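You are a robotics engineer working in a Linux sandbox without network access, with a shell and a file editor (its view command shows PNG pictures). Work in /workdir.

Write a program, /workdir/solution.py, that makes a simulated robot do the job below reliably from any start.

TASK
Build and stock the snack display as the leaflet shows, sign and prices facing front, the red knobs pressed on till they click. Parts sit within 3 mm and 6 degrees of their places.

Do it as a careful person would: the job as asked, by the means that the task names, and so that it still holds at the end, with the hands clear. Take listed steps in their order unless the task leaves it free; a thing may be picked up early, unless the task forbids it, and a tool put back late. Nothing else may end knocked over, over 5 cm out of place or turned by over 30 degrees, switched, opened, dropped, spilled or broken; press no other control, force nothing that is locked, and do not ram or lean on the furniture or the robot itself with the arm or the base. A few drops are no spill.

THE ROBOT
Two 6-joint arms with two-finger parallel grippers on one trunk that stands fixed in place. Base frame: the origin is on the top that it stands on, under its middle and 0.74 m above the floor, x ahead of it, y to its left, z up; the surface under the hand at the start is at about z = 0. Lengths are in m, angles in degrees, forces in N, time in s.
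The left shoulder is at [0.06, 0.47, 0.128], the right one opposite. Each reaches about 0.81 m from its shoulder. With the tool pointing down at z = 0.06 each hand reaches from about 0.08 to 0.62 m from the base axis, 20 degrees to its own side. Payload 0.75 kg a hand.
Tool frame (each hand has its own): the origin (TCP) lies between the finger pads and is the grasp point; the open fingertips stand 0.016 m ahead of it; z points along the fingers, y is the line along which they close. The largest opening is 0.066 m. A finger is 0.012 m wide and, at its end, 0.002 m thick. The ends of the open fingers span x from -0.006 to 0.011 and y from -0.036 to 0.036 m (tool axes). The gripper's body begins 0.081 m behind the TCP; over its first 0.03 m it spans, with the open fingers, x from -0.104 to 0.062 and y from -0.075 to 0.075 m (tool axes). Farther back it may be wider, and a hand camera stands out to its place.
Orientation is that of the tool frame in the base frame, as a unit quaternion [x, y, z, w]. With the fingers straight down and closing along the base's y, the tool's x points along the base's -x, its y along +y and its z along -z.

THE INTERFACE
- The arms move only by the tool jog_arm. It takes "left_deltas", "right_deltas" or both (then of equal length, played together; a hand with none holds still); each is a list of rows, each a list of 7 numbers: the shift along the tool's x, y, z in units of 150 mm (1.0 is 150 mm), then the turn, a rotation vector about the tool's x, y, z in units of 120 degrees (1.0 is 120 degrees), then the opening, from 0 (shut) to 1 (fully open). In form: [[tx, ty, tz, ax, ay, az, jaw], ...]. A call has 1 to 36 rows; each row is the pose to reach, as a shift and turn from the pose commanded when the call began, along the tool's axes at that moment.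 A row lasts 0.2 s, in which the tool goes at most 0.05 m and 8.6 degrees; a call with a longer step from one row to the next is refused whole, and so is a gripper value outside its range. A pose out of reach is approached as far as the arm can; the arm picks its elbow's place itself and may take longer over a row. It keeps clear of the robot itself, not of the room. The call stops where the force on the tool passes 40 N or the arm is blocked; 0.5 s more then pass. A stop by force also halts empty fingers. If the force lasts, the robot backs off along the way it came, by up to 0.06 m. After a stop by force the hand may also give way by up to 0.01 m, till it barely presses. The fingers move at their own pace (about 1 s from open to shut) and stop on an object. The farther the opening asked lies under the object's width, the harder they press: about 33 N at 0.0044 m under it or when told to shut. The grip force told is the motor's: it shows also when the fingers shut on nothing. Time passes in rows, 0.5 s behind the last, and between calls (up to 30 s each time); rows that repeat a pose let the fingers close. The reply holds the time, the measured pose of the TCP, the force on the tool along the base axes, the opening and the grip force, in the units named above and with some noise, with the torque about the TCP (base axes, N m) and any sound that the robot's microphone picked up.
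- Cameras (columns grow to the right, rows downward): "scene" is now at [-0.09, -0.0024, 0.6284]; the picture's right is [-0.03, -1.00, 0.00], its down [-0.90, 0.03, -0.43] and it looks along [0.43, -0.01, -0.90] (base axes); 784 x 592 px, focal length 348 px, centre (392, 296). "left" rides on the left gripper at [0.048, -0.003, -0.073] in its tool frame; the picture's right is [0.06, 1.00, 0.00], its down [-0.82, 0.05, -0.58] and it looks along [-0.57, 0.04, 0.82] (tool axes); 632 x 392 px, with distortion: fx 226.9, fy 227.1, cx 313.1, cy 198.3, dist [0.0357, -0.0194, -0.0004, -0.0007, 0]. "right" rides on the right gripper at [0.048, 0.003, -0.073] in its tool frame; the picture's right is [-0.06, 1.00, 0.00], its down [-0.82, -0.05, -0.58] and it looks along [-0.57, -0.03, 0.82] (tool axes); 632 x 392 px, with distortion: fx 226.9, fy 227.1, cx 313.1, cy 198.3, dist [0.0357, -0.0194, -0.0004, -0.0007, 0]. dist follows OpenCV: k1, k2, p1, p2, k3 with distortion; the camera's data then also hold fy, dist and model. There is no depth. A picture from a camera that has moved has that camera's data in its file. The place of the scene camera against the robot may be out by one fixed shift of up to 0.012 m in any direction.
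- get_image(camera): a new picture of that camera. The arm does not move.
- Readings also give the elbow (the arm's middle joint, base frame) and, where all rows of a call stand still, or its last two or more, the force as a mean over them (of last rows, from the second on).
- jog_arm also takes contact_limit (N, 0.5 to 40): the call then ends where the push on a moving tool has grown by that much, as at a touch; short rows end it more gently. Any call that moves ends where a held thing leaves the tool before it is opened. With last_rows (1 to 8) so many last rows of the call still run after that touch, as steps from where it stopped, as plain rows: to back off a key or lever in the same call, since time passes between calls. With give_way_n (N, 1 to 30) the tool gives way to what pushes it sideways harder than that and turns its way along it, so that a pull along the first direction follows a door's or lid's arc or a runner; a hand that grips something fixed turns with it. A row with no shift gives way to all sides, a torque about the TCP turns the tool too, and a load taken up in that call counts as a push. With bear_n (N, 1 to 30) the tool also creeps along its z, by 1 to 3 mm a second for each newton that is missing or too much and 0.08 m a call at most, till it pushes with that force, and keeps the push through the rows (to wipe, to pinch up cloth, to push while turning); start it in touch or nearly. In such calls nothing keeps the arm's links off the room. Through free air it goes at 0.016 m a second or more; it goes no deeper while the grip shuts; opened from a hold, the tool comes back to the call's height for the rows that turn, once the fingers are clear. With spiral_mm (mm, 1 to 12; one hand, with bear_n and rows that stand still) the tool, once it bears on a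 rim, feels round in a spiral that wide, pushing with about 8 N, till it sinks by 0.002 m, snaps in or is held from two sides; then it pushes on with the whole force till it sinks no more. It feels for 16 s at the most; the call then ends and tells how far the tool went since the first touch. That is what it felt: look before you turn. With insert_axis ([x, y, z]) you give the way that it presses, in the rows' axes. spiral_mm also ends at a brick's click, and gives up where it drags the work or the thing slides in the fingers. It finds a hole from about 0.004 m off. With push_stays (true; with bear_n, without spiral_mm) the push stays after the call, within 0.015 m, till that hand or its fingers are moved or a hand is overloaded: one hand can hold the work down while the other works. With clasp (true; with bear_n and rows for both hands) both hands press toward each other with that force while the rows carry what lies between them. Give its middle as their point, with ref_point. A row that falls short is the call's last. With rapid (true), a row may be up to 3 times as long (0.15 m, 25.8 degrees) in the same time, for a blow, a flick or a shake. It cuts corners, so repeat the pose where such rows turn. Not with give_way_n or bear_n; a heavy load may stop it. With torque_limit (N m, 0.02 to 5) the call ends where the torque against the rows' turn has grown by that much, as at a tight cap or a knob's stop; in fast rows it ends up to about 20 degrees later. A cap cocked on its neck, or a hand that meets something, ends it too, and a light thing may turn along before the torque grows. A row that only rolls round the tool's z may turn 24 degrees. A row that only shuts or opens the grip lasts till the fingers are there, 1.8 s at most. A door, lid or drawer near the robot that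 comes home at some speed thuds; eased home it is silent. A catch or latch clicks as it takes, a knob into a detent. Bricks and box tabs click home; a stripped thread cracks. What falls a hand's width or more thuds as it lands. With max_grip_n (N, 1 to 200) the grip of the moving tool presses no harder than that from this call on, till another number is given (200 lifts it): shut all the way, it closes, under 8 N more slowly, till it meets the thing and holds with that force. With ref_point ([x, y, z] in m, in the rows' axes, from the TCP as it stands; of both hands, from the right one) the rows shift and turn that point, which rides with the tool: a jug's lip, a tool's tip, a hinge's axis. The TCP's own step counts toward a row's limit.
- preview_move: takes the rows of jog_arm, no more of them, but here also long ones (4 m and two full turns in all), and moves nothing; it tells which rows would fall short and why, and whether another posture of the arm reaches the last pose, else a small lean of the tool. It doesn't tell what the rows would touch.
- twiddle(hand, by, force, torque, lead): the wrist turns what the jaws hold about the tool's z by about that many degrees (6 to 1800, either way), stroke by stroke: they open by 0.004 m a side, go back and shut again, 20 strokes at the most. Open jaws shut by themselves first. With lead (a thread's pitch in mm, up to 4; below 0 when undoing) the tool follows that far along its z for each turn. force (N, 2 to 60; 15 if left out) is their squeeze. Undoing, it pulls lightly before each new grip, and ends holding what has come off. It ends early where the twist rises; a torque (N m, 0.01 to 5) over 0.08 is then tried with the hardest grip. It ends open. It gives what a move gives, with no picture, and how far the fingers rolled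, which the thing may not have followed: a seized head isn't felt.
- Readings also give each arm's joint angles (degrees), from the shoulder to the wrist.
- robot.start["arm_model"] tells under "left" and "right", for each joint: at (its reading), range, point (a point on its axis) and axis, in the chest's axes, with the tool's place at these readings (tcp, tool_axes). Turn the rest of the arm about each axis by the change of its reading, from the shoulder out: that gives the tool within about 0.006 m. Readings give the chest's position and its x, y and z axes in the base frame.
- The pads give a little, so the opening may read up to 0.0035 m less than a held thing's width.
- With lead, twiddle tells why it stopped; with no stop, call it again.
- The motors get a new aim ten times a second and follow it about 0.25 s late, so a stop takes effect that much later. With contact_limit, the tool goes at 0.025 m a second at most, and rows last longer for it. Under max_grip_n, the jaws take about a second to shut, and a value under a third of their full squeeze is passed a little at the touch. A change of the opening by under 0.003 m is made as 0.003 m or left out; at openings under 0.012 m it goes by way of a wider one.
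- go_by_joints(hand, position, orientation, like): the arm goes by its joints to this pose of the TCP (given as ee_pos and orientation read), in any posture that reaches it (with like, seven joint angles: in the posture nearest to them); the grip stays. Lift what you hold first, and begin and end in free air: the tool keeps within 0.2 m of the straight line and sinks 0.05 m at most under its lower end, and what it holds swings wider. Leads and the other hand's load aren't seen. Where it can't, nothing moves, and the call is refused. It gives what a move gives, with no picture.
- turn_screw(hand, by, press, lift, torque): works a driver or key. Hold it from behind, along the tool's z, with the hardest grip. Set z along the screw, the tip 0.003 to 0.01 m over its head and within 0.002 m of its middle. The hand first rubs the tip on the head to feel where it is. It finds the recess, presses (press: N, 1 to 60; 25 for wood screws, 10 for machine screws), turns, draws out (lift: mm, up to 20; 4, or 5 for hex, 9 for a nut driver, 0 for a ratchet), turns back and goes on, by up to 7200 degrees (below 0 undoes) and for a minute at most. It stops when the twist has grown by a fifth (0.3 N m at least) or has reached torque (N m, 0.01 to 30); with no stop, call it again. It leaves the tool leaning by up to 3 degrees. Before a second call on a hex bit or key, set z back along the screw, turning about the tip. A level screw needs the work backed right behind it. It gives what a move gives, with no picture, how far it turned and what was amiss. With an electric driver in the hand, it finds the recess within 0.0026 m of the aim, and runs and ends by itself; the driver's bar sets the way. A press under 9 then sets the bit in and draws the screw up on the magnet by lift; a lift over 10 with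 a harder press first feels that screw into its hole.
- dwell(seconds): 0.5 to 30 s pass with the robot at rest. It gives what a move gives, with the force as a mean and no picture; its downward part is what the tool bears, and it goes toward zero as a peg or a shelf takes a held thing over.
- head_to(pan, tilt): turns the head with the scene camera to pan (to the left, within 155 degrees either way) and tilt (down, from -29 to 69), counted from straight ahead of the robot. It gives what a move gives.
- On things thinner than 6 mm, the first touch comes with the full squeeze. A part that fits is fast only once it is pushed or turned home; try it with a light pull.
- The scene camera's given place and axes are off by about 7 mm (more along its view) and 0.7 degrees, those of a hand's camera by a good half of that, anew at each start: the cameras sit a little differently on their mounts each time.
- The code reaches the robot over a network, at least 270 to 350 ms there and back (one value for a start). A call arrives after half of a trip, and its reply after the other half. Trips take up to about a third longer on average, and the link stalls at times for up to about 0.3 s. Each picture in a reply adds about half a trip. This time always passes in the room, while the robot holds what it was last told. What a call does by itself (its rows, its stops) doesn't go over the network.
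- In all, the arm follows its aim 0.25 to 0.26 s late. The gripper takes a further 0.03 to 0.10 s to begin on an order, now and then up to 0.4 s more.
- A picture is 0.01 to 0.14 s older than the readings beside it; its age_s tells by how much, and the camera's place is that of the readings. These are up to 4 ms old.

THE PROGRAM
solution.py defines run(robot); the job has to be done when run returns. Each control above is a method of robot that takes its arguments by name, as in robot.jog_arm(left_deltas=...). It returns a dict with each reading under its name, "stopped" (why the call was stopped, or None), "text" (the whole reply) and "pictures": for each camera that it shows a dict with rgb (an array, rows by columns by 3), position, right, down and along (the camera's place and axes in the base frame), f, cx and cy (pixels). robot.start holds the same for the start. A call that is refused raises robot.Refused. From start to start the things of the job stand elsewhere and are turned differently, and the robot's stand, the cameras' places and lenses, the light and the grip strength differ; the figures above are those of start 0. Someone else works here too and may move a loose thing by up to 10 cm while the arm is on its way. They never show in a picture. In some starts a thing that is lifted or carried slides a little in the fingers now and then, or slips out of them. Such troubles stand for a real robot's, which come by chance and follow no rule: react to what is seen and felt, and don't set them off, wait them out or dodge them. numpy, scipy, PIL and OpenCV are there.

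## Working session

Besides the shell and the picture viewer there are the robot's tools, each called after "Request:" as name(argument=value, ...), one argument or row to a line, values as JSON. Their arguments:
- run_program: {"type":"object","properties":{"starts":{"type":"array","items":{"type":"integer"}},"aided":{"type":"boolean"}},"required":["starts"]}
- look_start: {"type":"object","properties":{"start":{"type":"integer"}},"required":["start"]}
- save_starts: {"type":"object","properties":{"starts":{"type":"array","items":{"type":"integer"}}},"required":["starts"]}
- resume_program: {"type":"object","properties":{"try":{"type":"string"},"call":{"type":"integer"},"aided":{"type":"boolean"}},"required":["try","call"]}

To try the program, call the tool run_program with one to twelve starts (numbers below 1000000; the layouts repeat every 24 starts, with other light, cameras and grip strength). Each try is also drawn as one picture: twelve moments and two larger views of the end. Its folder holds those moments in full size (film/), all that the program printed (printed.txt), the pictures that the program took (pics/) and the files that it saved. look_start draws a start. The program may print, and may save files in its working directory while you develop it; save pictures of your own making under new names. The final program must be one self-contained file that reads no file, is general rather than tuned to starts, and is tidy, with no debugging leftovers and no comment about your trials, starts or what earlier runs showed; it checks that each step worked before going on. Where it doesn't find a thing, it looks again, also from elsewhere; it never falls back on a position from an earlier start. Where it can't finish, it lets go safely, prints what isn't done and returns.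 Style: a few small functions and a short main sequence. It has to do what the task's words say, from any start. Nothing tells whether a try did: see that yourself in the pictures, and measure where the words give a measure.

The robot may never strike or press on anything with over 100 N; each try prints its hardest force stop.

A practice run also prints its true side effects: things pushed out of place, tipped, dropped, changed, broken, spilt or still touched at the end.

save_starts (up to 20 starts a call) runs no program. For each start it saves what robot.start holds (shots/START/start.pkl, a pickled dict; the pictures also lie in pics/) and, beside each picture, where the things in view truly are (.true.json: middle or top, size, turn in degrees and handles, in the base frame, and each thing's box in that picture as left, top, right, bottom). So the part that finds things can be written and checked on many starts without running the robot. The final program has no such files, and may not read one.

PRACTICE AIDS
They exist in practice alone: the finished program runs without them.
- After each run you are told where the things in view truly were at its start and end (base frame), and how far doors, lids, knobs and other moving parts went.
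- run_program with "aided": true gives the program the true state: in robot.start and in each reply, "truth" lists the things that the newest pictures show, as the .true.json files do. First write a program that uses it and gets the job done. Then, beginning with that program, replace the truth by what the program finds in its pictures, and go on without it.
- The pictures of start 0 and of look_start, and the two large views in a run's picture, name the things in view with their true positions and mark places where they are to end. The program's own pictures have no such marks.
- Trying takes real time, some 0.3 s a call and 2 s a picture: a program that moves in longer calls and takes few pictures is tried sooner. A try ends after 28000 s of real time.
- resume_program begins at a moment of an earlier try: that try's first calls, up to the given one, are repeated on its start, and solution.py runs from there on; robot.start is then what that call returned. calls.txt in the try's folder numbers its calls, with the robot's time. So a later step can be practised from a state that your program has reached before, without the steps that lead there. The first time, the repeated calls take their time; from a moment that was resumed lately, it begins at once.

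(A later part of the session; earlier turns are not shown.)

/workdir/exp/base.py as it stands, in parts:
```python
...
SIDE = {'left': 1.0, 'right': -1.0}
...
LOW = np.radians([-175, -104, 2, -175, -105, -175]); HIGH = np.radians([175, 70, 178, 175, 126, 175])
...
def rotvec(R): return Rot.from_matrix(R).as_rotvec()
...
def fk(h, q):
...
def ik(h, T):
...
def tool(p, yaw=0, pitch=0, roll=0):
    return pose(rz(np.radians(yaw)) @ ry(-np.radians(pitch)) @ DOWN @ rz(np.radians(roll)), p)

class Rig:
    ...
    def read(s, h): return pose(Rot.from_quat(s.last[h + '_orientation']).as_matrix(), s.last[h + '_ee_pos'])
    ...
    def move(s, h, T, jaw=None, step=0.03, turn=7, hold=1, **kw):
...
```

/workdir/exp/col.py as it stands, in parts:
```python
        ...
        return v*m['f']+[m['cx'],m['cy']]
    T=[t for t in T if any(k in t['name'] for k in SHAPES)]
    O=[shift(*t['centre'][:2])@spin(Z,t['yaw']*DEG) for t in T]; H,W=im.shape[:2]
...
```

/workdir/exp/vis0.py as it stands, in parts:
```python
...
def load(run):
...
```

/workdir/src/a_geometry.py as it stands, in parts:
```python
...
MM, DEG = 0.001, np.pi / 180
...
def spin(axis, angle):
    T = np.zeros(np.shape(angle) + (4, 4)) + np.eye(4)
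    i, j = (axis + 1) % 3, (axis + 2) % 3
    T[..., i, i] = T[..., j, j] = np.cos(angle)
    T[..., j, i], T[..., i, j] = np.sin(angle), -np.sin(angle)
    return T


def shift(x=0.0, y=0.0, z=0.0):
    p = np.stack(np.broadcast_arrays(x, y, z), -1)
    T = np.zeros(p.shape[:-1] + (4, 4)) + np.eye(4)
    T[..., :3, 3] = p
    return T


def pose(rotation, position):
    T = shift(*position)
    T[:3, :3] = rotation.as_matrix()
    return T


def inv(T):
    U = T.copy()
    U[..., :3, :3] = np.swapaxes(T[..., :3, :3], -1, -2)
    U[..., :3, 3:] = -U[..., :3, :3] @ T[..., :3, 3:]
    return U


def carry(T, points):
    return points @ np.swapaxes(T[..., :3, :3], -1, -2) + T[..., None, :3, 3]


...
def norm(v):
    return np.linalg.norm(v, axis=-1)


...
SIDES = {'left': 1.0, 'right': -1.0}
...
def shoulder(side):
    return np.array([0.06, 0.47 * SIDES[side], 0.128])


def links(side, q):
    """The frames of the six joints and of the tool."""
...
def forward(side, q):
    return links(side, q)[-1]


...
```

```bash
cd /workdir; sed -i "s/T=\[t for t in T if any(k in t\['name'\] for k in SHAPES)\]/T=[t for t in T if 'box' in t and any(k in t['name'] for k in SHAPES)]/" exp/col.py; python exp/col.py 2>&1 | tail -12; python - <<'E'
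import json,glob
print({t['name'] for f in glob.glob('/workdir/shots/*/pics/*.true.json') for t in json.load(open(f))['things']})
E
```

```text
 [114.  82.  79.  92.  87.  70.  87.  72.  72.  92.  89.  88.  63.  99.  54.  99.  79.  78.  74.  75.  81.  74.  84.  62.]]
[[207. 203. 167. 163. 133. 160. 183. 171. 163. 145. 161. 158. 150. 176. 212. 179. 153. 157. 185. 170. 176. 214. 172. 149. 125. 175. 176. 183. 160. 179. 138. 140. 143. 164. 176. 191. 139. 191. 166.
  198. 142. 151.]
 [160. 153. 131. 130. 104. 122. 138. 133. 131. 115. 117. 112. 105. 131. 163. 140. 110. 117. 133. 123. 140. 164. 134. 113.  98. 139. 131. 138. 120. 132. 101. 105. 111. 126. 131. 144. 111. 142. 129.
  149. 104. 111.]
 [109. 105.  91.  93.  75.  84.  95.  91.  94.  82.  74.  73.  68.  86. 116.  96.  74.  80.  84.  86.  99. 109.  94.  79.  68. 103.  94.  91.  81.  87.  66.  70.  76.  83.  89.  99.  78.  92.  90.
  107.  61.  70.]]
Traceback (most recent call last):
  File "/workdir/exp/col.py", line 42, in <module>
    import matplotlib; matplotlib.use('Agg'); import matplotlib.pyplot as plt
    ^^^^^^^^^^^^^^^^^
ModuleNotFoundError: No module named 'matplotlib'
{'green price tag', 'blue mini bag', 'display plinth', 'pink mini bag', 'header sign', 'green mini bag', 'bag shelf', 'sign mast', 'pink price tag', 'riser'}
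```

```bash
cd /workdir; sed -i '/matplotlib/d' exp/col.py; cat > exp/col2.py <<'E'
import pickle,cv2,numpy as np
np.set_printoptions(suppress=True,linewidth=200,precision=2)
D=pickle.load(open('/workdir/exp/col.pkl','rb'))
col={'pink':(180,60,255),'green':(0,160,0),'blue':(255,80,0),'yellow':(0,215,255),'white':(170,170,170),'black':(0,0,0),'tan':(255,255,0),'table':(30,90,160)}
A=np.full((600,600,3),255,'u1'); B=A.copy(); rng=np.random.default_rng(0); S={}
for d in D:
    px=d['px'].astype(float)[rng.integers(len(d['px']),size=40)]; p=px/d['table']*[178,130,85]; L=np.log(p+8)
    a,b,l=L[:,0]-L[:,1],L[:,1]-L[:,2],L.max(1)
    if d['col'] not in('black',) : k=px.max(1)>0.42*d['table'].max()
    else: k=l>0
    S.setdefault(d['col'],[]).append(np.c_[a,b,l][k])
    for x,y,z in zip(a[k],b[k],l[k]):
        cv2.circle(A,(int(300+200*x),int(400-200*y)),0,col[d['col']],-1); cv2.circle(B,(int(300+200*(x-0.7*y)*2),int(600-220*(z-3))),0,col[d['col']],-1)
cv2.line(A,(300,0),(300,600),(0,0,0)); cv2.line(A,(0,400),(600,400),(0,0,0))
for c,v in S.items(): v=np.vstack(v); print(c,np.percentile(v,[5,25,50,75,95],axis=0).T.tolist().__repr__()[:0],*np.percentile(v,[5,25,50,75,95],axis=0).T)
cv2.imwrite('/workdir/v/a.png',np.hstack([A,B]))
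E
python exp/col2.py
```

```text
black  [-0.    0.02  0.03  0.05  0.16] [0.02 0.05 0.07 0.09 0.24] [3.96 4.32 4.43 4.56 4.79]
tan  [0.13 0.2  0.23 0.27 0.35] [0.33 0.43 0.48 0.54 0.65] [4.75 5.03 5.21 5.38 5.57]
white  [-0.01  0.03  0.05  0.09  0.17] [0.   0.06 0.11 0.14 0.23] [4.9  5.25 5.46 5.59 5.74]
pink  [0.26 0.68 0.87 0.97 1.04] [-0.4  -0.33 -0.24 -0.07  0.26] [4.85 5.11 5.3  5.45 5.59]
green  [-0.76 -0.66 -0.54 -0.31  0.1 ] [0.29 0.61 0.73 0.79 0.96] [4.49 4.73 4.94 5.16 5.43]
blue  [-0.61 -0.47 -0.33 -0.09  0.15] [-0.5  -0.43 -0.34 -0.11  0.25] [4.53 4.79 5.   5.21 5.48]
yellow  [0.09 0.23 0.27 0.32 0.43] [0.33 0.96 1.45 1.7  2.08] [4.64 5.15 5.35 5.48 5.71]
table  [0.21 0.27 0.3  0.32 0.36] [0.27 0.35 0.39 0.43 0.5 ] [4.8  5.06 5.23 5.37 5.53]
```

View /workdir/v/a.png

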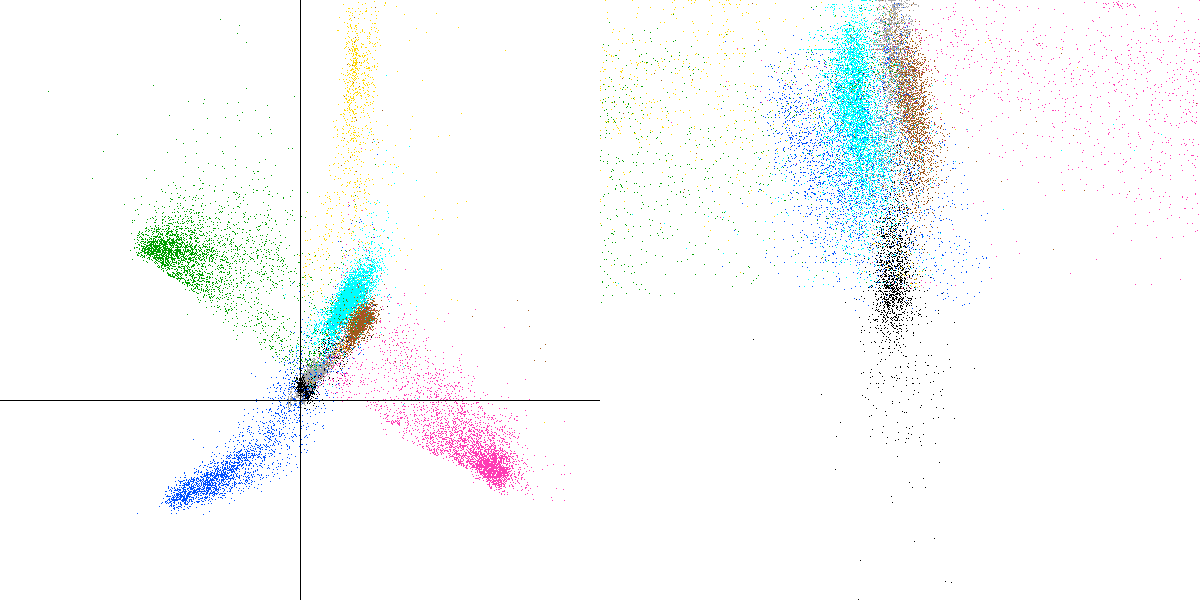

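```bash
cd /workdir; cat > exp/leaf.py <<'E'
import json,cv2,numpy as np
exec(open('/workdir/src/a_geometry.py').read())
from scipy.optimize import least_squares
np.set_printoptions(suppress=True,linewidth=200,precision=3)
for s,U in ((12,[(388,254),(572,241),(586,99),(381,108)]),(2,[(409,281),(564,270),(585,139),(404,149)])):
    m=json.load(open(f'/workdir/shots/{s}/pics/000_scene.json')); C=pose(Rotation.from_matrix(np.array([m['right'],m['down'],m['along']]).T),m['position'])
    def res(x):
        P=carry(shift(x[0],x[1],0.003)@spin(Z,x[2])@spin(X,-x[3]),np.array([[-1,0,0],[1,0,0],[1,0,1],[-1,0,1]])*[x[4]/2,0,x[5]]); Q=carry(inv(C),P)
        return (Q[:,:2]/Q[:,2:]*m['f']+[m['cx'],m['cy']]-U).ravel()
    r=least_squares(res,[.6,-.3,-1.57,.2,.4,.3]); print(r.x,np.degrees(r.x[2:4]),r.fun)
ims=[]
for s in (0,2,8,10):
    im=cv2.imread(f'/workdir/shots/{s}/pics/000_scene.png'); ims.append(im[0:300,380:720])
cv2.imwrite('/workdir/v/a.jpg',np.hstack(ims),[1,88])
E
python exp/leaf.py
```

```text
[ 0.529 -0.303 -1.614  0.59   0.433  0.302] [-92.481  33.828] [ 0.505 -0.405 -0.031  0.381  0.043 -0.159 -0.465  0.185]
[ 0.513 -0.328 -1.602  0.441  0.392  0.299] [-91.761  25.266] [-0.678  0.511  0.12  -0.48  -0.121  0.297  0.6   -0.326]
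```

View /workdir/v/a.jpg

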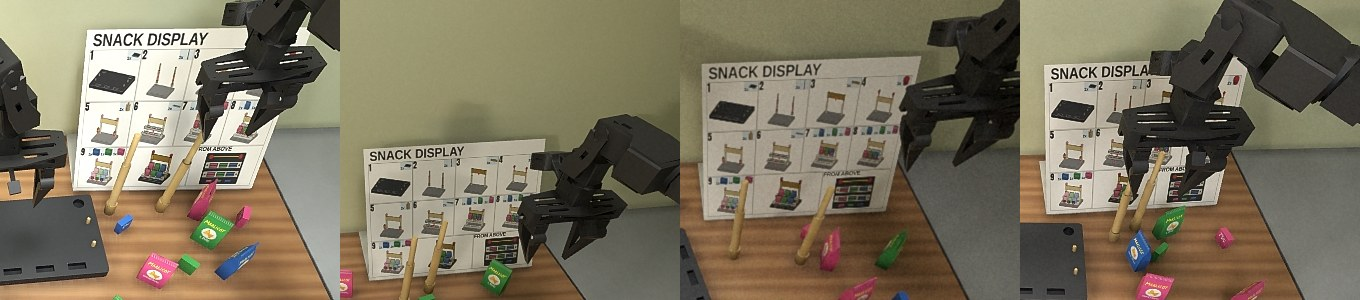

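```bash
cd /workdir; python - <<'E'
import json
for e in json.load(open('runs/008_start12/log.json')):
    k=[k for k in e['read'] if 'reach' in k]
    if k: print(e['read']['time'],e['read'][k[0]],e['read']['left_joint angles'],e['read']['left_ee_pos'])
E
cat > exp/e5.py <<'E'
def run(robot):
    g = Rig(robot); rng = np.random.default_rng(int(robot.start['left_ee_pos'][0] * 1e4)); out = []
    def ok(h, T):
        q = ik(h, T)
        return q is not None and q[2] > np.radians(28) and q[4] > 0.3 and np.all(q > LOW + 0.1) and np.all(q < HIGH - 0.1) and abs(q[3]) < 2.2 and abs(q[5]) < 2.4
    for h in SIDE:
        T = g.cmd[h].copy(); T[2, 3] = 0.28
        while not ok(h, T): T[:2, 3] += 0.02 * (np.array([0.06, 0.47 * SIDE[h]]) - T[:2, 3])
        g.move(h, T); g.move(h, tool([0.3, 0.4 * SIDE[h], 0.28]), hold=3)
    t0 = time.time()
    while len(out) < 450:
        h = 'left' if len(out) % 2 else 'right'
        if rng.random() < 0.75: p = [rng.uniform(-0.05, 0.28), SIDE[h] * rng.uniform(-0.12, 0.25), rng.choice([rng.uniform(0.02, 0.1), rng.uniform(0.1, 0.33)])]
        else: p = [rng.uniform(-0.05, 0.3), SIDE[h] * rng.uniform(0.2, 0.52), rng.uniform(0.02, 0.2)]
        T = tool(p, rng.uniform(-180, 180), rng.choice([0, rng.uniform(0, 55)]), rng.choice([0, 180]))
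        if not ok(h, T): continue
        a, b = ik(h, g.cmd[h]), ik(h, T); rows = []
        for k in range(1, 21):
            D = inv(g.cmd[h]) @ fk(h, a + (b - a) * k / 20); rows.append(list(D[:3, 3] / 0.15) + list(np.degrees(rotvec(D[:3, :3])) / 120) + [1])
        try: r = robot.preview_move(**{h + '_deltas': rows}); txt = r['text']
        except robot.Refused as e: txt = 'REFUSED ' + str(e)
        out.append(dict(h=h, a=a.tolist(), b=b.tolist(), text=txt))
    json.dump(out, open('prev.json', 'w')); print(time.time() - t0)
E
cat exp/base.py exp/e5.py > solution.py
```

```text
12.2 row 11 (row 11: the arm would meet the robot's body; short by 0.004 m and 1.0 degrees) [76.5, -1.9, 0.0, 98.0, -0.9, 84.6, 17.4] [0.1439, 0.1348, 0.198]
35.8 row 3 (row 3: the arm would meet the robot's body; short by 0.005 m and 0.0 degrees) [76.3, 11.6, 0.0, 118.9, -0.7, 49.0, 17.4] [0.1444, 0.1316, 0.0152]
```

Request:
run_program(
  starts=[9,12],
  aided=true,
)

```text
start 9: the program ran to its end; ended at 178 s after 454 calls; force stops 0; side effects: none; picture: runs/009_start9/film.png
truly, at the start (base frame, m): display plinth middle [0.359, 0.072, 0.018], turned -91.0 degrees; riser middle [0.164, 0.288, 0.027], turned -64.0 degrees; bag shelf middle [0.318, 0.401, 0.012], turned -86.0 degrees; pink mini bag middle [0.322, -0.352, 0.04], turned -80.0 degrees; green mini bag middle [0.096, 0.022, 0.04], turned -82.0 degrees; blue mini bag middle [0.238, -0.257, 0.04], turned -76.0 degrees; sign mast middle [0.43, -0.103, 0.104], turned -95.0 degrees; riser middle [0.464, 0.318, 0.027], turned 145.0 degrees; bag shelf middle [0.402, 0.378, 0.012], turned -90.0 degrees; pink mini bag middle [0.355, -0.442, 0.04], turned -10.0 degrees; green mini bag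 middle [0.126, -0.105, 0.04], turned -55.0 degrees; blue mini bag middle [0.44, -0.394, 0.04], turned 117.0 degrees; sign mast middle [0.415, -0.216, 0.104], turned -66.0 degrees; header sign middle [0.612, 0.399, 0.028], turned 91.0 degrees; pink price tag middle [0.269, -0.115, 0.016], turned -48.0 degrees; green price tag middle [0.169, 0.224, 0.016], turned 73.0 degrees
truly, at the end (base frame, m): display plinth middle [0.359, 0.072, 0.018], turned -91.0 degrees; riser middle [0.164, 0.288, 0.027], turned -64.0 degrees; bag shelf middle [0.318, 0.401, 0.012], turned -86.0 degrees; pink mini bag middle [0.322, -0.352, 0.04], turned -80.0 degrees; green mini bag middle [0.096, 0.022, 0.04], turned -82.0 degrees; blue mini bag middle [0.238, -0.257, 0.04], turned -76.0 degrees; sign mast middle [0.43, -0.103, 0.104], turned -95.0 degrees; riser middle [0.464, 0.318, 0.027], turned 145.0 degrees; bag shelf middle [0.402, 0.378, 0.012], turned -90.0 degrees; pink mini bag middle [0.355, -0.442, 0.04], turned -10.0 degrees; green mini bag middle [0.126, -0.105, 0.04], turned -55.0 degrees; blue mini bag middle [0.44, -0.394, 0.04], turned 117.0 degrees; sign mast middle [0.415, -0.216, 0.104], turned -66.0 degrees; header sign middle [0.612, 0.399, 0.028], turned 91.0 degrees; pink price tag middle [0.269, -0.115, 0.016], turned -48.0 degrees; green price tag middle [0.169, 0.224, 0.016], turned 73.0 degrees
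393.2643349170685

start 12: the program ran to its end; ended at 193 s after 454 calls; force stops 0; side effects: none; picture: runs/009_start12/film.png
truly, at the start (base frame, m): display plinth middle [0.282, -0.047, 0.018], turned -19.0 degrees; riser middle [0.152, 0.32, 0.027], turned -110.0 degrees; bag shelf middle [0.32, 0.294, 0.012], turned -93.0 degrees; pink mini bag middle [0.33, -0.409, 0.04], turned -113.0 degrees; green mini bag middle [0.4, -0.519, 0.04], turned -20.0 degrees; blue mini bag middle [0.273, -0.361, 0.04], turned -79.0 degrees; sign mast middle [0.474, -0.213, 0.104], turned -95.0 degrees; riser middle [0.528, -0.059, 0.027], turned 92.0 degrees; bag shelf middle [0.436, 0.244, 0.012], turned -86.0 degrees; pink mini bag middle [0.134, -0.27, 0.04], turned -66.0 degrees; green mini bag middle [0.51, 0.115, 0.04], turned 21.0 degrees; blue mini bag middle [0.344, -0.238, 0.04], turned 133.0 degrees; sign mast middle [0.375, -0.333, 0.104], turned -117.0 degrees; header sign middle [0.594, 0.314, 0.028], turned -56.0 degrees; pink price tag middle [0.465, -0.425, 0.016], turned -146.0 degrees; green price tag middle [0.456, -0.344, 0.016], turned -114.0 degrees
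truly, at the end (base frame, m): display plinth middle [0.282, -0.047, 0.018], turned -19.0 degrees; riser middle [0.152, 0.32, 0.027], turned -110.0 degrees; bag shelf middle [0.32, 0.294, 0.012], turned -93.0 degrees; pink mini bag middle [0.33, -0.409, 0.04], turned -113.0 degrees; green mini bag middle [0.4, -0.519, 0.04], turned -20.0 degrees; blue mini bag middle [0.273, -0.361, 0.04], turned -79.0 degrees; sign mast middle [0.474, -0.213, 0.104], turned -95.0 degrees; riser middle [0.528, -0.059, 0.027], turned 92.0 degrees; bag shelf middle [0.436, 0.244, 0.012], turned -86.0 degrees; pink mini bag middle [0.134, -0.27, 0.04], turned -66.0 degrees; green mini bag middle [0.51, 0.115, 0.04], turned 21.0 degrees; blue mini bag middle [0.344, -0.238, 0.04], turned 133.0 degrees; sign mast middle [0.375, -0.333, 0.104], turned -117.0 degrees; header sign middle [0.594, 0.314, 0.028], turned -56.0 degrees; pink price tag middle [0.465, -0.425, 0.016], turned -146.0 degrees; green price tag middle [0.456, -0.344, 0.016], turned -114.0 degrees
376.0060315132141
```

```bash
cd /workdir; python - <<'E'
import json,re,collections
D=json.load(open('runs/009_start9/prev.json'))+json.load(open('runs/009_start12/prev.json'))
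c=collections.Counter(); ex={}
for d in D:
    t=d['text']; k=re.sub(r'[-\d.]+','#',t); k=re.sub(r'(row #[^;)]*?;)','',k)[:10]+'|'.join(sorted(set(re.findall(r'the arm would meet [a-z\' ]+|joint \d at its end|stretched|REFUSED|would meet [a-z\' ]+',t))))
    c[k]+=1; ex[k]=t
for k,n in c.most_common(8): print(n,k,'\n    ',ex[k][:600])
E
```

```text
364 every row  
     every row is in reach
251 right handthe arm would meet the robot's body 
     right hand would fall short: row 15, 16, 17, 18, 19, 20 (row 15: the arm would meet the robot's body; short by 0.009 m and 1.0 degrees; no clear posture reaches the last pose from here)
248 left hand the arm would meet the robot's body 
     left hand would fall short: row 15, 16, 17, 18, 19, 20 (row 15: the arm would meet the robot's body; short by 0.023 m and 0.0 degrees; no clear posture reaches the last pose from here)
19 right handjoint 6 at its end 
     right hand would fall short: row 19, 20 (row 19: joint 6 at its end (1 is at the shoulder); short by 0.009 m and 74.0 degrees; no clear posture reaches the last pose from here; it does with the tool turned by [7.0, 13.0, 0.0] degrees about the base axes)
17 left hand joint 6 at its end 
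     left hand would fall short: row 17, 18, 19, 20 (row 17: joint 6 at its end (1 is at the shoulder); short by 0.008 m and 71.0 degrees; no clear posture reaches the last pose from here; it does with the tool turned by [-2.0, 30.0, -5.0] degrees about the base axes)
1 left hand stretched 
     left hand would fall short: row 18, 19, 20 (row 18: the arm is stretched; short by 0.026 m and 271.0 degrees; no clear posture reaches the last pose from here; it does with the tool turned by [-5.0, 13.0, -5.0] degrees about the base axes)
```

```bash
cd /workdir; cat > exp/keep.py <<'E'
import json,re,numpy as np
exec(open('/workdir/src/a_geometry.py').read())
np.set_printoptions(suppress=True,linewidth=200,precision=3)
D=json.load(open('runs/009_start9/prev.json'))+json.load(open('runs/009_start12/prev.json'))
B=[(-2,y,-92,20) for y in (-60,-36,-12,12,36,60)]+[(-12,0,-115,28),(20,0,-97,10),(52,0,-82,11),(-88,0,-113,28),(-52,0,-122,18),(0,0,-160,35),(0,0,-200,35)]+[(5,s*34,16,2) for s in(-1,1)]+[(0,s*44,-15,12) for s in(-1,1)]+[(0,s*50,-55,24) for s in(-1,1)]
B=np.array(B)*MM
def pts(h,q):
    F=links(h,q); P=carry(F[-1],B[:,:3]); fa=carry(F[2],np.array([[0,0,z] for z in (0,.08,.16,.24)]))
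    return np.vstack([P,fa])*[1,SIDES[h],1],np.r_[B[:,3],[.035]*4]
OK=[];BAD=[];LAST=[]
for d in D:
    a,b=np.array(d['a']),np.array(d['b']); t=d['text']
    if 'every row' in t: OK.append(pts(d['h'],b)[0]); continue
    m=re.search(r"\(row (\d+): the arm would meet the robot's body; short by ([\d.]+) m",t)
    if not m: continue
    k=int(m.group(1)); BAD.append(pts(d['h'],a+(b-a)*k/20)[0]); LAST.append(pts(d['h'],a+(b-a)*(k-1)/20)[0])
r=pts('left',a)[1]; OK,BAD,LAST=map(np.array,(OK,BAD,LAST)); G=np.vstack([OK,LAST])
import cv2
im=np.full((700,1400,3),255,'u1')
for P in G:
    for p,rr in zip(P,r):
        if p[2]<0.45: cv2.circle(im,(int(450-p[1]*800),int(450-p[0]*800)),int(rr*800),(200,200,200),-1)
        if abs(p[1])<0.06: cv2.circle(im,(int(950+p[0]*1000),int(650-p[2]*1000)),int(rr*1000),(200,200,200),-1)
for S,col in ((BAD,(0,0,255)),):
    for P in S:
        d=np.hypot(P[:,0],P[:,1])-r; i=d.argmin(); p=P[i]; v=p[:2]*(1-r[i]/np.hypot(*p[:2]))
        cv2.circle(im,(int(450-v[1]*800),int(450-v[0]*800)),2,col,-1); cv2.circle(im,(int(950+d[i]*1000),int(650-p[2]*1000)),2,col,-1)
for x in np.arange(-.2,.41,.1):
    for y in np.arange(-.2,.61,.1): cv2.circle(im,(int(450-y*800),int(450-x*800)),2,(255,0,0),-1); cv2.circle(im,(int(950+x*1000),int(650-y*1000)),2,(255,0,0),-1)
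cv2.imwrite('v/a.png',cv2.resize(im,None,fx=.8,fy=.8,interpolation=cv2.INTER_AREA))
np.savez('exp/keep.npz',G=G,BAD=BAD,LAST=LAST,r=r)
E
python exp/keep.py
```

```text
(no output)
```

View /workdir/v/a.png

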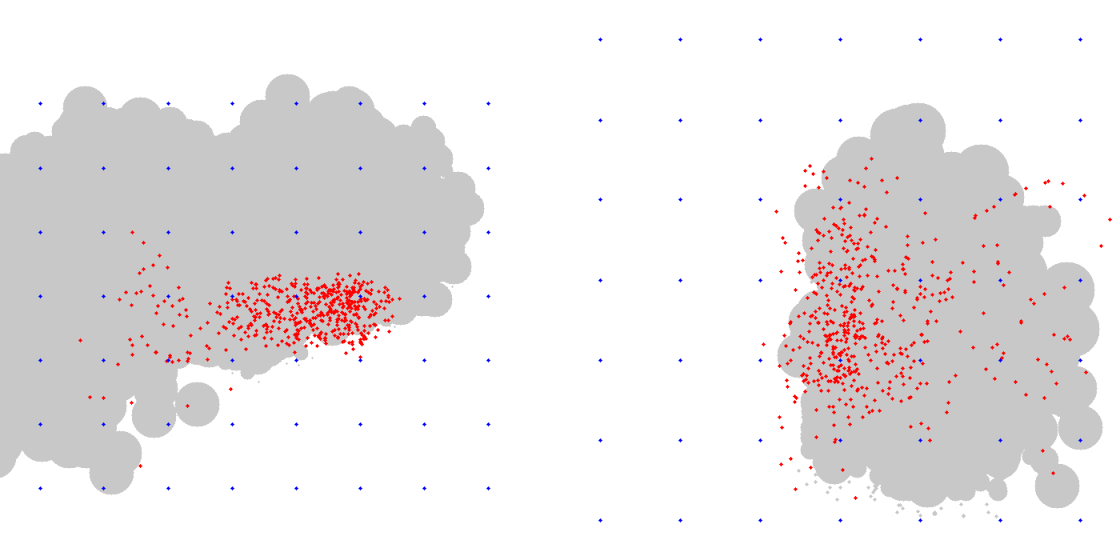

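```bash
cd /workdir; cat > exp/keep2.py <<'E'
import json,re,numpy as np,cv2
exec(open('/workdir/src/a_geometry.py').read())
np.set_printoptions(suppress=True,linewidth=200,precision=3)
D=json.load(open('runs/009_start9/prev.json'))+json.load(open('runs/009_start12/prev.json'))
def pts(h,q):
    F=links(h,q); return np.array([F[-1][:3,3],F[4][:3,3],F[2][:3,3]])*[1,SIDES[h],1]
G=[];BAD=[];SH=[]
for d in D:
    a,b=np.array(d['a']),np.array(d['b']); t=d['text']
    if 'every row' in t: G.append(pts(d['h'],b)); continue
    m=re.search(r"\(row (\d+): the arm would meet the robot's body; short by ([\d.]+) m",t)
    if not m: continue
    k=int(m.group(1)); BAD.append(pts(d['h'],a+(b-a)*k/20)); G.append(pts(d['h'],a+(b-a)*(k-1)/20))
G,BAD=np.array(G),np.array(BAD); np.savez('exp/keep.npz',G=G,BAD=BAD)
im=np.full((500,1500,3),255,'u1')
for S,col in ((G,(0,160,0)),(BAD,(0,0,255))):
    for P in S:
        cv2.circle(im,(int(500-P[1,1]*1000),int(380-P[1,0]*1000)),1,col,-1)
        if P[1,0]>0.14 or col[1]: cv2.circle(im,(int(1200-P[0,1]*1000),int(380-P[0,0]*1000)),1,col,-1)
for x in np.arange(-.1,.31,.1):
    for y in np.arange(-.1,.51,.1):
        for o in (500,1200): cv2.circle(im,(int(o-y*1000),int(380-x*1000)),3 if abs(x*y)<1e-6 else 2,(255,0,0),-1)
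cv2.imwrite('v/a.png',im)
E
python exp/keep2.py
```

```text
(no output)
```

View /workdir/v/a.png

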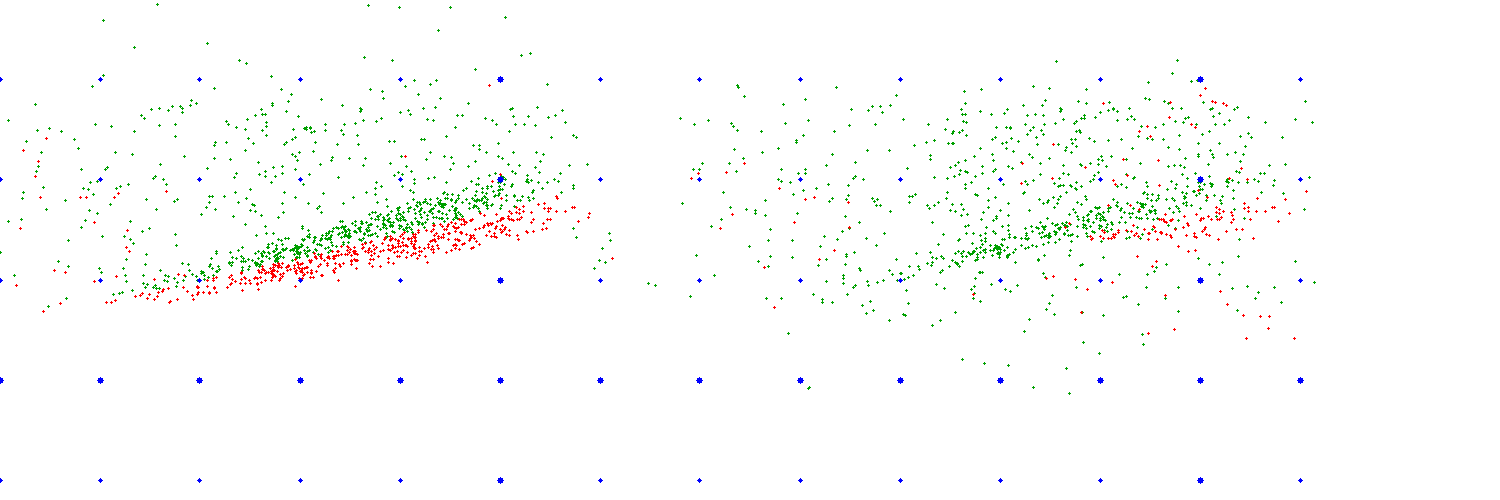

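```bash
cd /workdir; cat > exp/keep3.py <<'E'
import json,re,numpy as np,cv2
exec(open('/workdir/src/a_geometry.py').read())
np.set_printoptions(suppress=True,linewidth=200,precision=3)
D=json.load(open('runs/009_start9/prev.json'))+json.load(open('runs/009_start12/prev.json'))
G=[];BAD=[]
for d in D:
    a,b=np.array(d['a']),np.array(d['b']); t=d['text']
    if 'every row' in t: G.append((d['h'],b)); continue
    m=re.search(r"\(row (\d+): the arm would meet the robot's body; short by ([\d.]+) m",t)
    if not m: continue
    k=int(m.group(1)); BAD.append((d['h'],a+(b-a)*k/20)); G.append((d['h'],a+(b-a)*(k-1)/20))
for h in SIDES:
    print(h,np.sort([q[0]/DEG for s,q in G if s==h])[-12:],np.sort([q[0]/DEG for s,q in BAD if s==h])[10:30])
B=[(-2,y,-92,20) for y in (-60,-36,-12,12,36,60)]+[(-12,0,-115,28),(20,0,-97,10),(52,0,-82,11),(-88,0,-113,28),(-52,0,-122,18),(0,0,-160,35),(0,0,-200,35)]+[(5,s*34,16,2) for s in(-1,1)]+[(0,s*44,-15,12) for s in(-1,1)]+[(0,s*50,-55,24) for s in(-1,1)]
B=np.array(B)*MM
def f(h,q):
    F=links(h,q); P=carry(F[-1],B[:,:3]); pole=(np.hypot(P[:,0]+0.16*P[:,2],P[:,1])-B[:,3]); base=norm(P[:,:2]-shoulder(h)[:2])-B[:,3]
    s,e=F[1][:3,3],F[2][:3,3]; t=np.clip((P-s)@(e-s)/(norm(e-s)**2),0,1); up=norm(P-s-t[:,None]*(e-s))-B[:,3]
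    i=base.argmin(); return np.r_[pole.min(),base[i],P[i,2],i,up.min()]
for h,q in BAD:
    if q[0]<76*DEG: print(h[0],(q/DEG).round(),forward(h,q)[:3,3],f(h,q))
A=np.array([f(h,q) for h,q in G]); print(np.sort(A[:,0])[:10],np.sort(A[:,1])[:14],np.sort(A[:,4])[:10])
print(np.sort([q[2]/DEG for h,q in G])[-8:],np.sort([q[4]/DEG for h,q in G])[-8:])
E
python exp/keep3.py
```

```text
left [76.701 76.722 76.866 76.872 76.881 76.951 77.05  77.077 77.079 77.081 77.103 77.171] [33.367 34.662 47.597 61.831 63.012 63.341 66.493 72.803 72.808 76.78  76.795 76.84  76.843 76.876 76.917 76.957 76.979 76.982 76.985 77.033]
right [76.796 76.808 76.838 76.852 76.86  76.867 76.871 77.025 77.127 77.189 77.209 77.275] [-15.299   2.383  22.557  26.679  34.952  37.097  46.816  53.041  55.517  56.211  59.436  72.008  73.377  73.904  75.531  76.699  76.809  76.838  76.895  76.903]
l [ 62. -68. 144.   0. 104. -79.] [0.076 0.44  0.169] [ 0.36  -0.011  0.261  1.     0.019]
l [  25.  -40.  150.   -3.   68. -109.] [0.191 0.421 0.092] [0.359 0.064 0.184 0.    0.072]
r [  73.   26.   70.   31.  103. -111.] [ 0.084 -0.035  0.182] [ 0.098  0.374  0.23  18.     0.221]
l [  63.  -46.  162.  -35.   51. -103.] [0.209 0.373 0.08 ] [0.344 0.057 0.129 9.    0.057]
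r [-31. -42. 153.  17.  80.  51.] [ 0.165 -0.467  0.094] [ 0.474  0.035  0.145 17.     0.038]
r [-68. -35. 137.  -6.  89. -11.] [ 0.089 -0.602  0.154] [0.57  0.089 0.245 8.    0.117]
l [-64. -70. 152.   0.  97.  -7.] [0.076 0.504 0.128] [ 0.456  0.002  0.288 11.     0.044]
l [ 48. -41. 150.   6.  73. -91.] [0.129 0.366 0.095] [0.301 0.049 0.189 0.    0.057]
r [ -40.  -28.  157.   37.   67. -126.] [ 0.217 -0.456  0.068] [0.472 0.062 0.145 5.    0.063]
r [-22. -69. 150.  -0.  99.   5.] [ 0.094 -0.484  0.14 ] [ 0.439  0.002  0.3   11.     0.043]
l [  73.   37.   82.   51.   71. -107.] [ 0.064 -0.044  0.05 ] [0.05  0.421 0.117 0.    0.265]
r [-50. -57. 149. -10.  90. -53.] [ 0.082 -0.548  0.134] [ 0.478  0.012  0.184 18.     0.031]
l [  3. -29. 152. -13.  62. 108.] [0.207 0.502 0.062] [0.485 0.072 0.154 5.    0.076]
r [ 23. -40. 152.  18.  81.  41.] [ 0.121 -0.38   0.099] [ 0.366  0.042  0.147 17.     0.045]
r [ 56. -45. 149.  14.  87.  47.] [ 0.066 -0.373  0.12 ] [ 0.315  0.032  0.172 17.     0.044]
l [ -6. -53. 153.  -0.  80.  68.] [0.152 0.48  0.104] [0.45  0.024 0.196 5.    0.034]
r [-15. -36. 149.   0.  67.  57.] [ 0.201 -0.509  0.088] [0.495 0.083 0.18  0.    0.085]
l [  -2.  -28.  149.   24.   77. -113.] [0.181 0.395 0.091] [0.404 0.069 0.182 0.    0.073]
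r [-72. -32. 131.   1.  88.  13.] [ 0.116 -0.625  0.17 ] [0.592 0.114 0.257 8.    0.151]
l [ 35. -36. 149.  -0.  67.  71.] [0.182 0.386 0.088] [0.382 0.075 0.18  5.    0.08 ]
r [-68. -36. 123.  -0.  93.   6.] [ 0.125 -0.631  0.221] [0.592 0.111 0.303 8.    0.172]
r [ 27. -64. 150.   0.  94.  26.] [ 0.109 -0.445  0.135] [0.392 0.013 0.217 8.    0.045]
r [ 74. -34. 146. -23. 102. -31.] [ 0.148 -0.437  0.147] [ 0.303  0.035  0.188 18.     0.047]
l [  5. -35. 160.  38.  60.  71.] [0.177 0.351 0.069] [0.37  0.068 0.146 5.    0.07 ]
r [ 47. -30. 139.   7. 118.   9.] [ 0.072 -0.425  0.187] [ 0.339  0.021  0.18  13.     0.035]
r [ 53. -43. 154.   8.  66. 105.] [ 0.118 -0.349  0.084] [0.328 0.056 0.174 0.    0.065]
r [ 37. -63. 149.  -0.  94.  19.] [ 0.107 -0.434  0.139] [0.378 0.009 0.221 8.    0.051]
l [ 73. -34. 148.  30. 106.  35.] [-0.021  0.405  0.159] [ 0.299  0.026  0.193 18.     0.045]
r [ 35. -35. 148.  -1.  94.  -0.] [ 0.113 -0.435  0.114] [0.369 0.043 0.211 8.    0.064]
r [ 72. -38. 155.  -0.  63. -42.] [ 0.1   -0.345  0.068] [ 0.253  0.081  0.123 18.     0.081]
r [  2. -36. 152.  -3.  63. -82.] [ 0.207 -0.473  0.076] [0.423 0.066 0.166 5.    0.072]
l [ 33. -45. 152.  -0.  73. -20.] [0.158 0.406 0.093] [0.374 0.059 0.175 8.    0.074]
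r [ 59. -58. 142.  14. 110.  37.] [ 0.033 -0.424  0.181] [ 0.349 -0.01   0.23  17.     0.035]
l [-71. -26. 129.   7. 101.  16.] [0.125 0.589 0.177] [ 0.589  0.112  0.165 14.     0.117]
r [-74. -46. 129.   0.  97. -43.] [ 0.094 -0.591  0.217] [ 0.548  0.075  0.272 18.     0.122]
l [  63.   44.   74.   44.   95. -131.] [0.133 0.022 0.041] [ 0.124  0.396  0.073 17.     0.23 ]
l [  5. -20. 150.  34.  80.  29.] [0.152 0.351 0.091] [ 0.36   0.076  0.125 18.     0.076]
l [  66.   11.   89.   28.  112. -113.] [0.102 0.154 0.212] [ 0.163  0.272  0.235 15.     0.2  ]
r [  56.  -76.  153.  -15.   92. -128.] [ 0.132 -0.454  0.139] [ 0.398 -0.019  0.328 12.     0.059]
l [-66. -42. 139.  -5.  86.  80.] [0.098 0.598 0.156] [0.541 0.061 0.252 5.    0.091]
r [  76.   36.   83.   52.   69. -110.] [0.042 0.047 0.059] [0.033 0.42  0.123 5.    0.265]
r [-67. -28. 129.   3. 101.  11.] [ 0.121 -0.587  0.177] [0.582 0.106 0.272 8.    0.121]
l [-69. -47. 143.  -1.  99.   2.] [0.082 0.536 0.151] [0.509 0.029 0.243 8.    0.067]
r [-68. -44. 132.  -0.  92.  42.] [ 0.111 -0.597  0.197] [ 0.564  0.085  0.252 17.     0.122]
[0.057 0.065 0.07  0.071 0.073 0.075 0.076 0.079 0.082 0.082] [-0.012 -0.009 -0.004 -0.003  0.001  0.004  0.012  0.013  0.018  0.025  0.025  0.026  0.026  0.028] [0.032 0.032 0.046 0.047 0.047 0.048 0.049 0.05  0.05  0.05 ]
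[151.785 151.811 154.447 155.524 156.785 158.609 158.663 162.418] [113.397 115.211 115.412 117.451 118.016 118.079 119.527 120.242]
```

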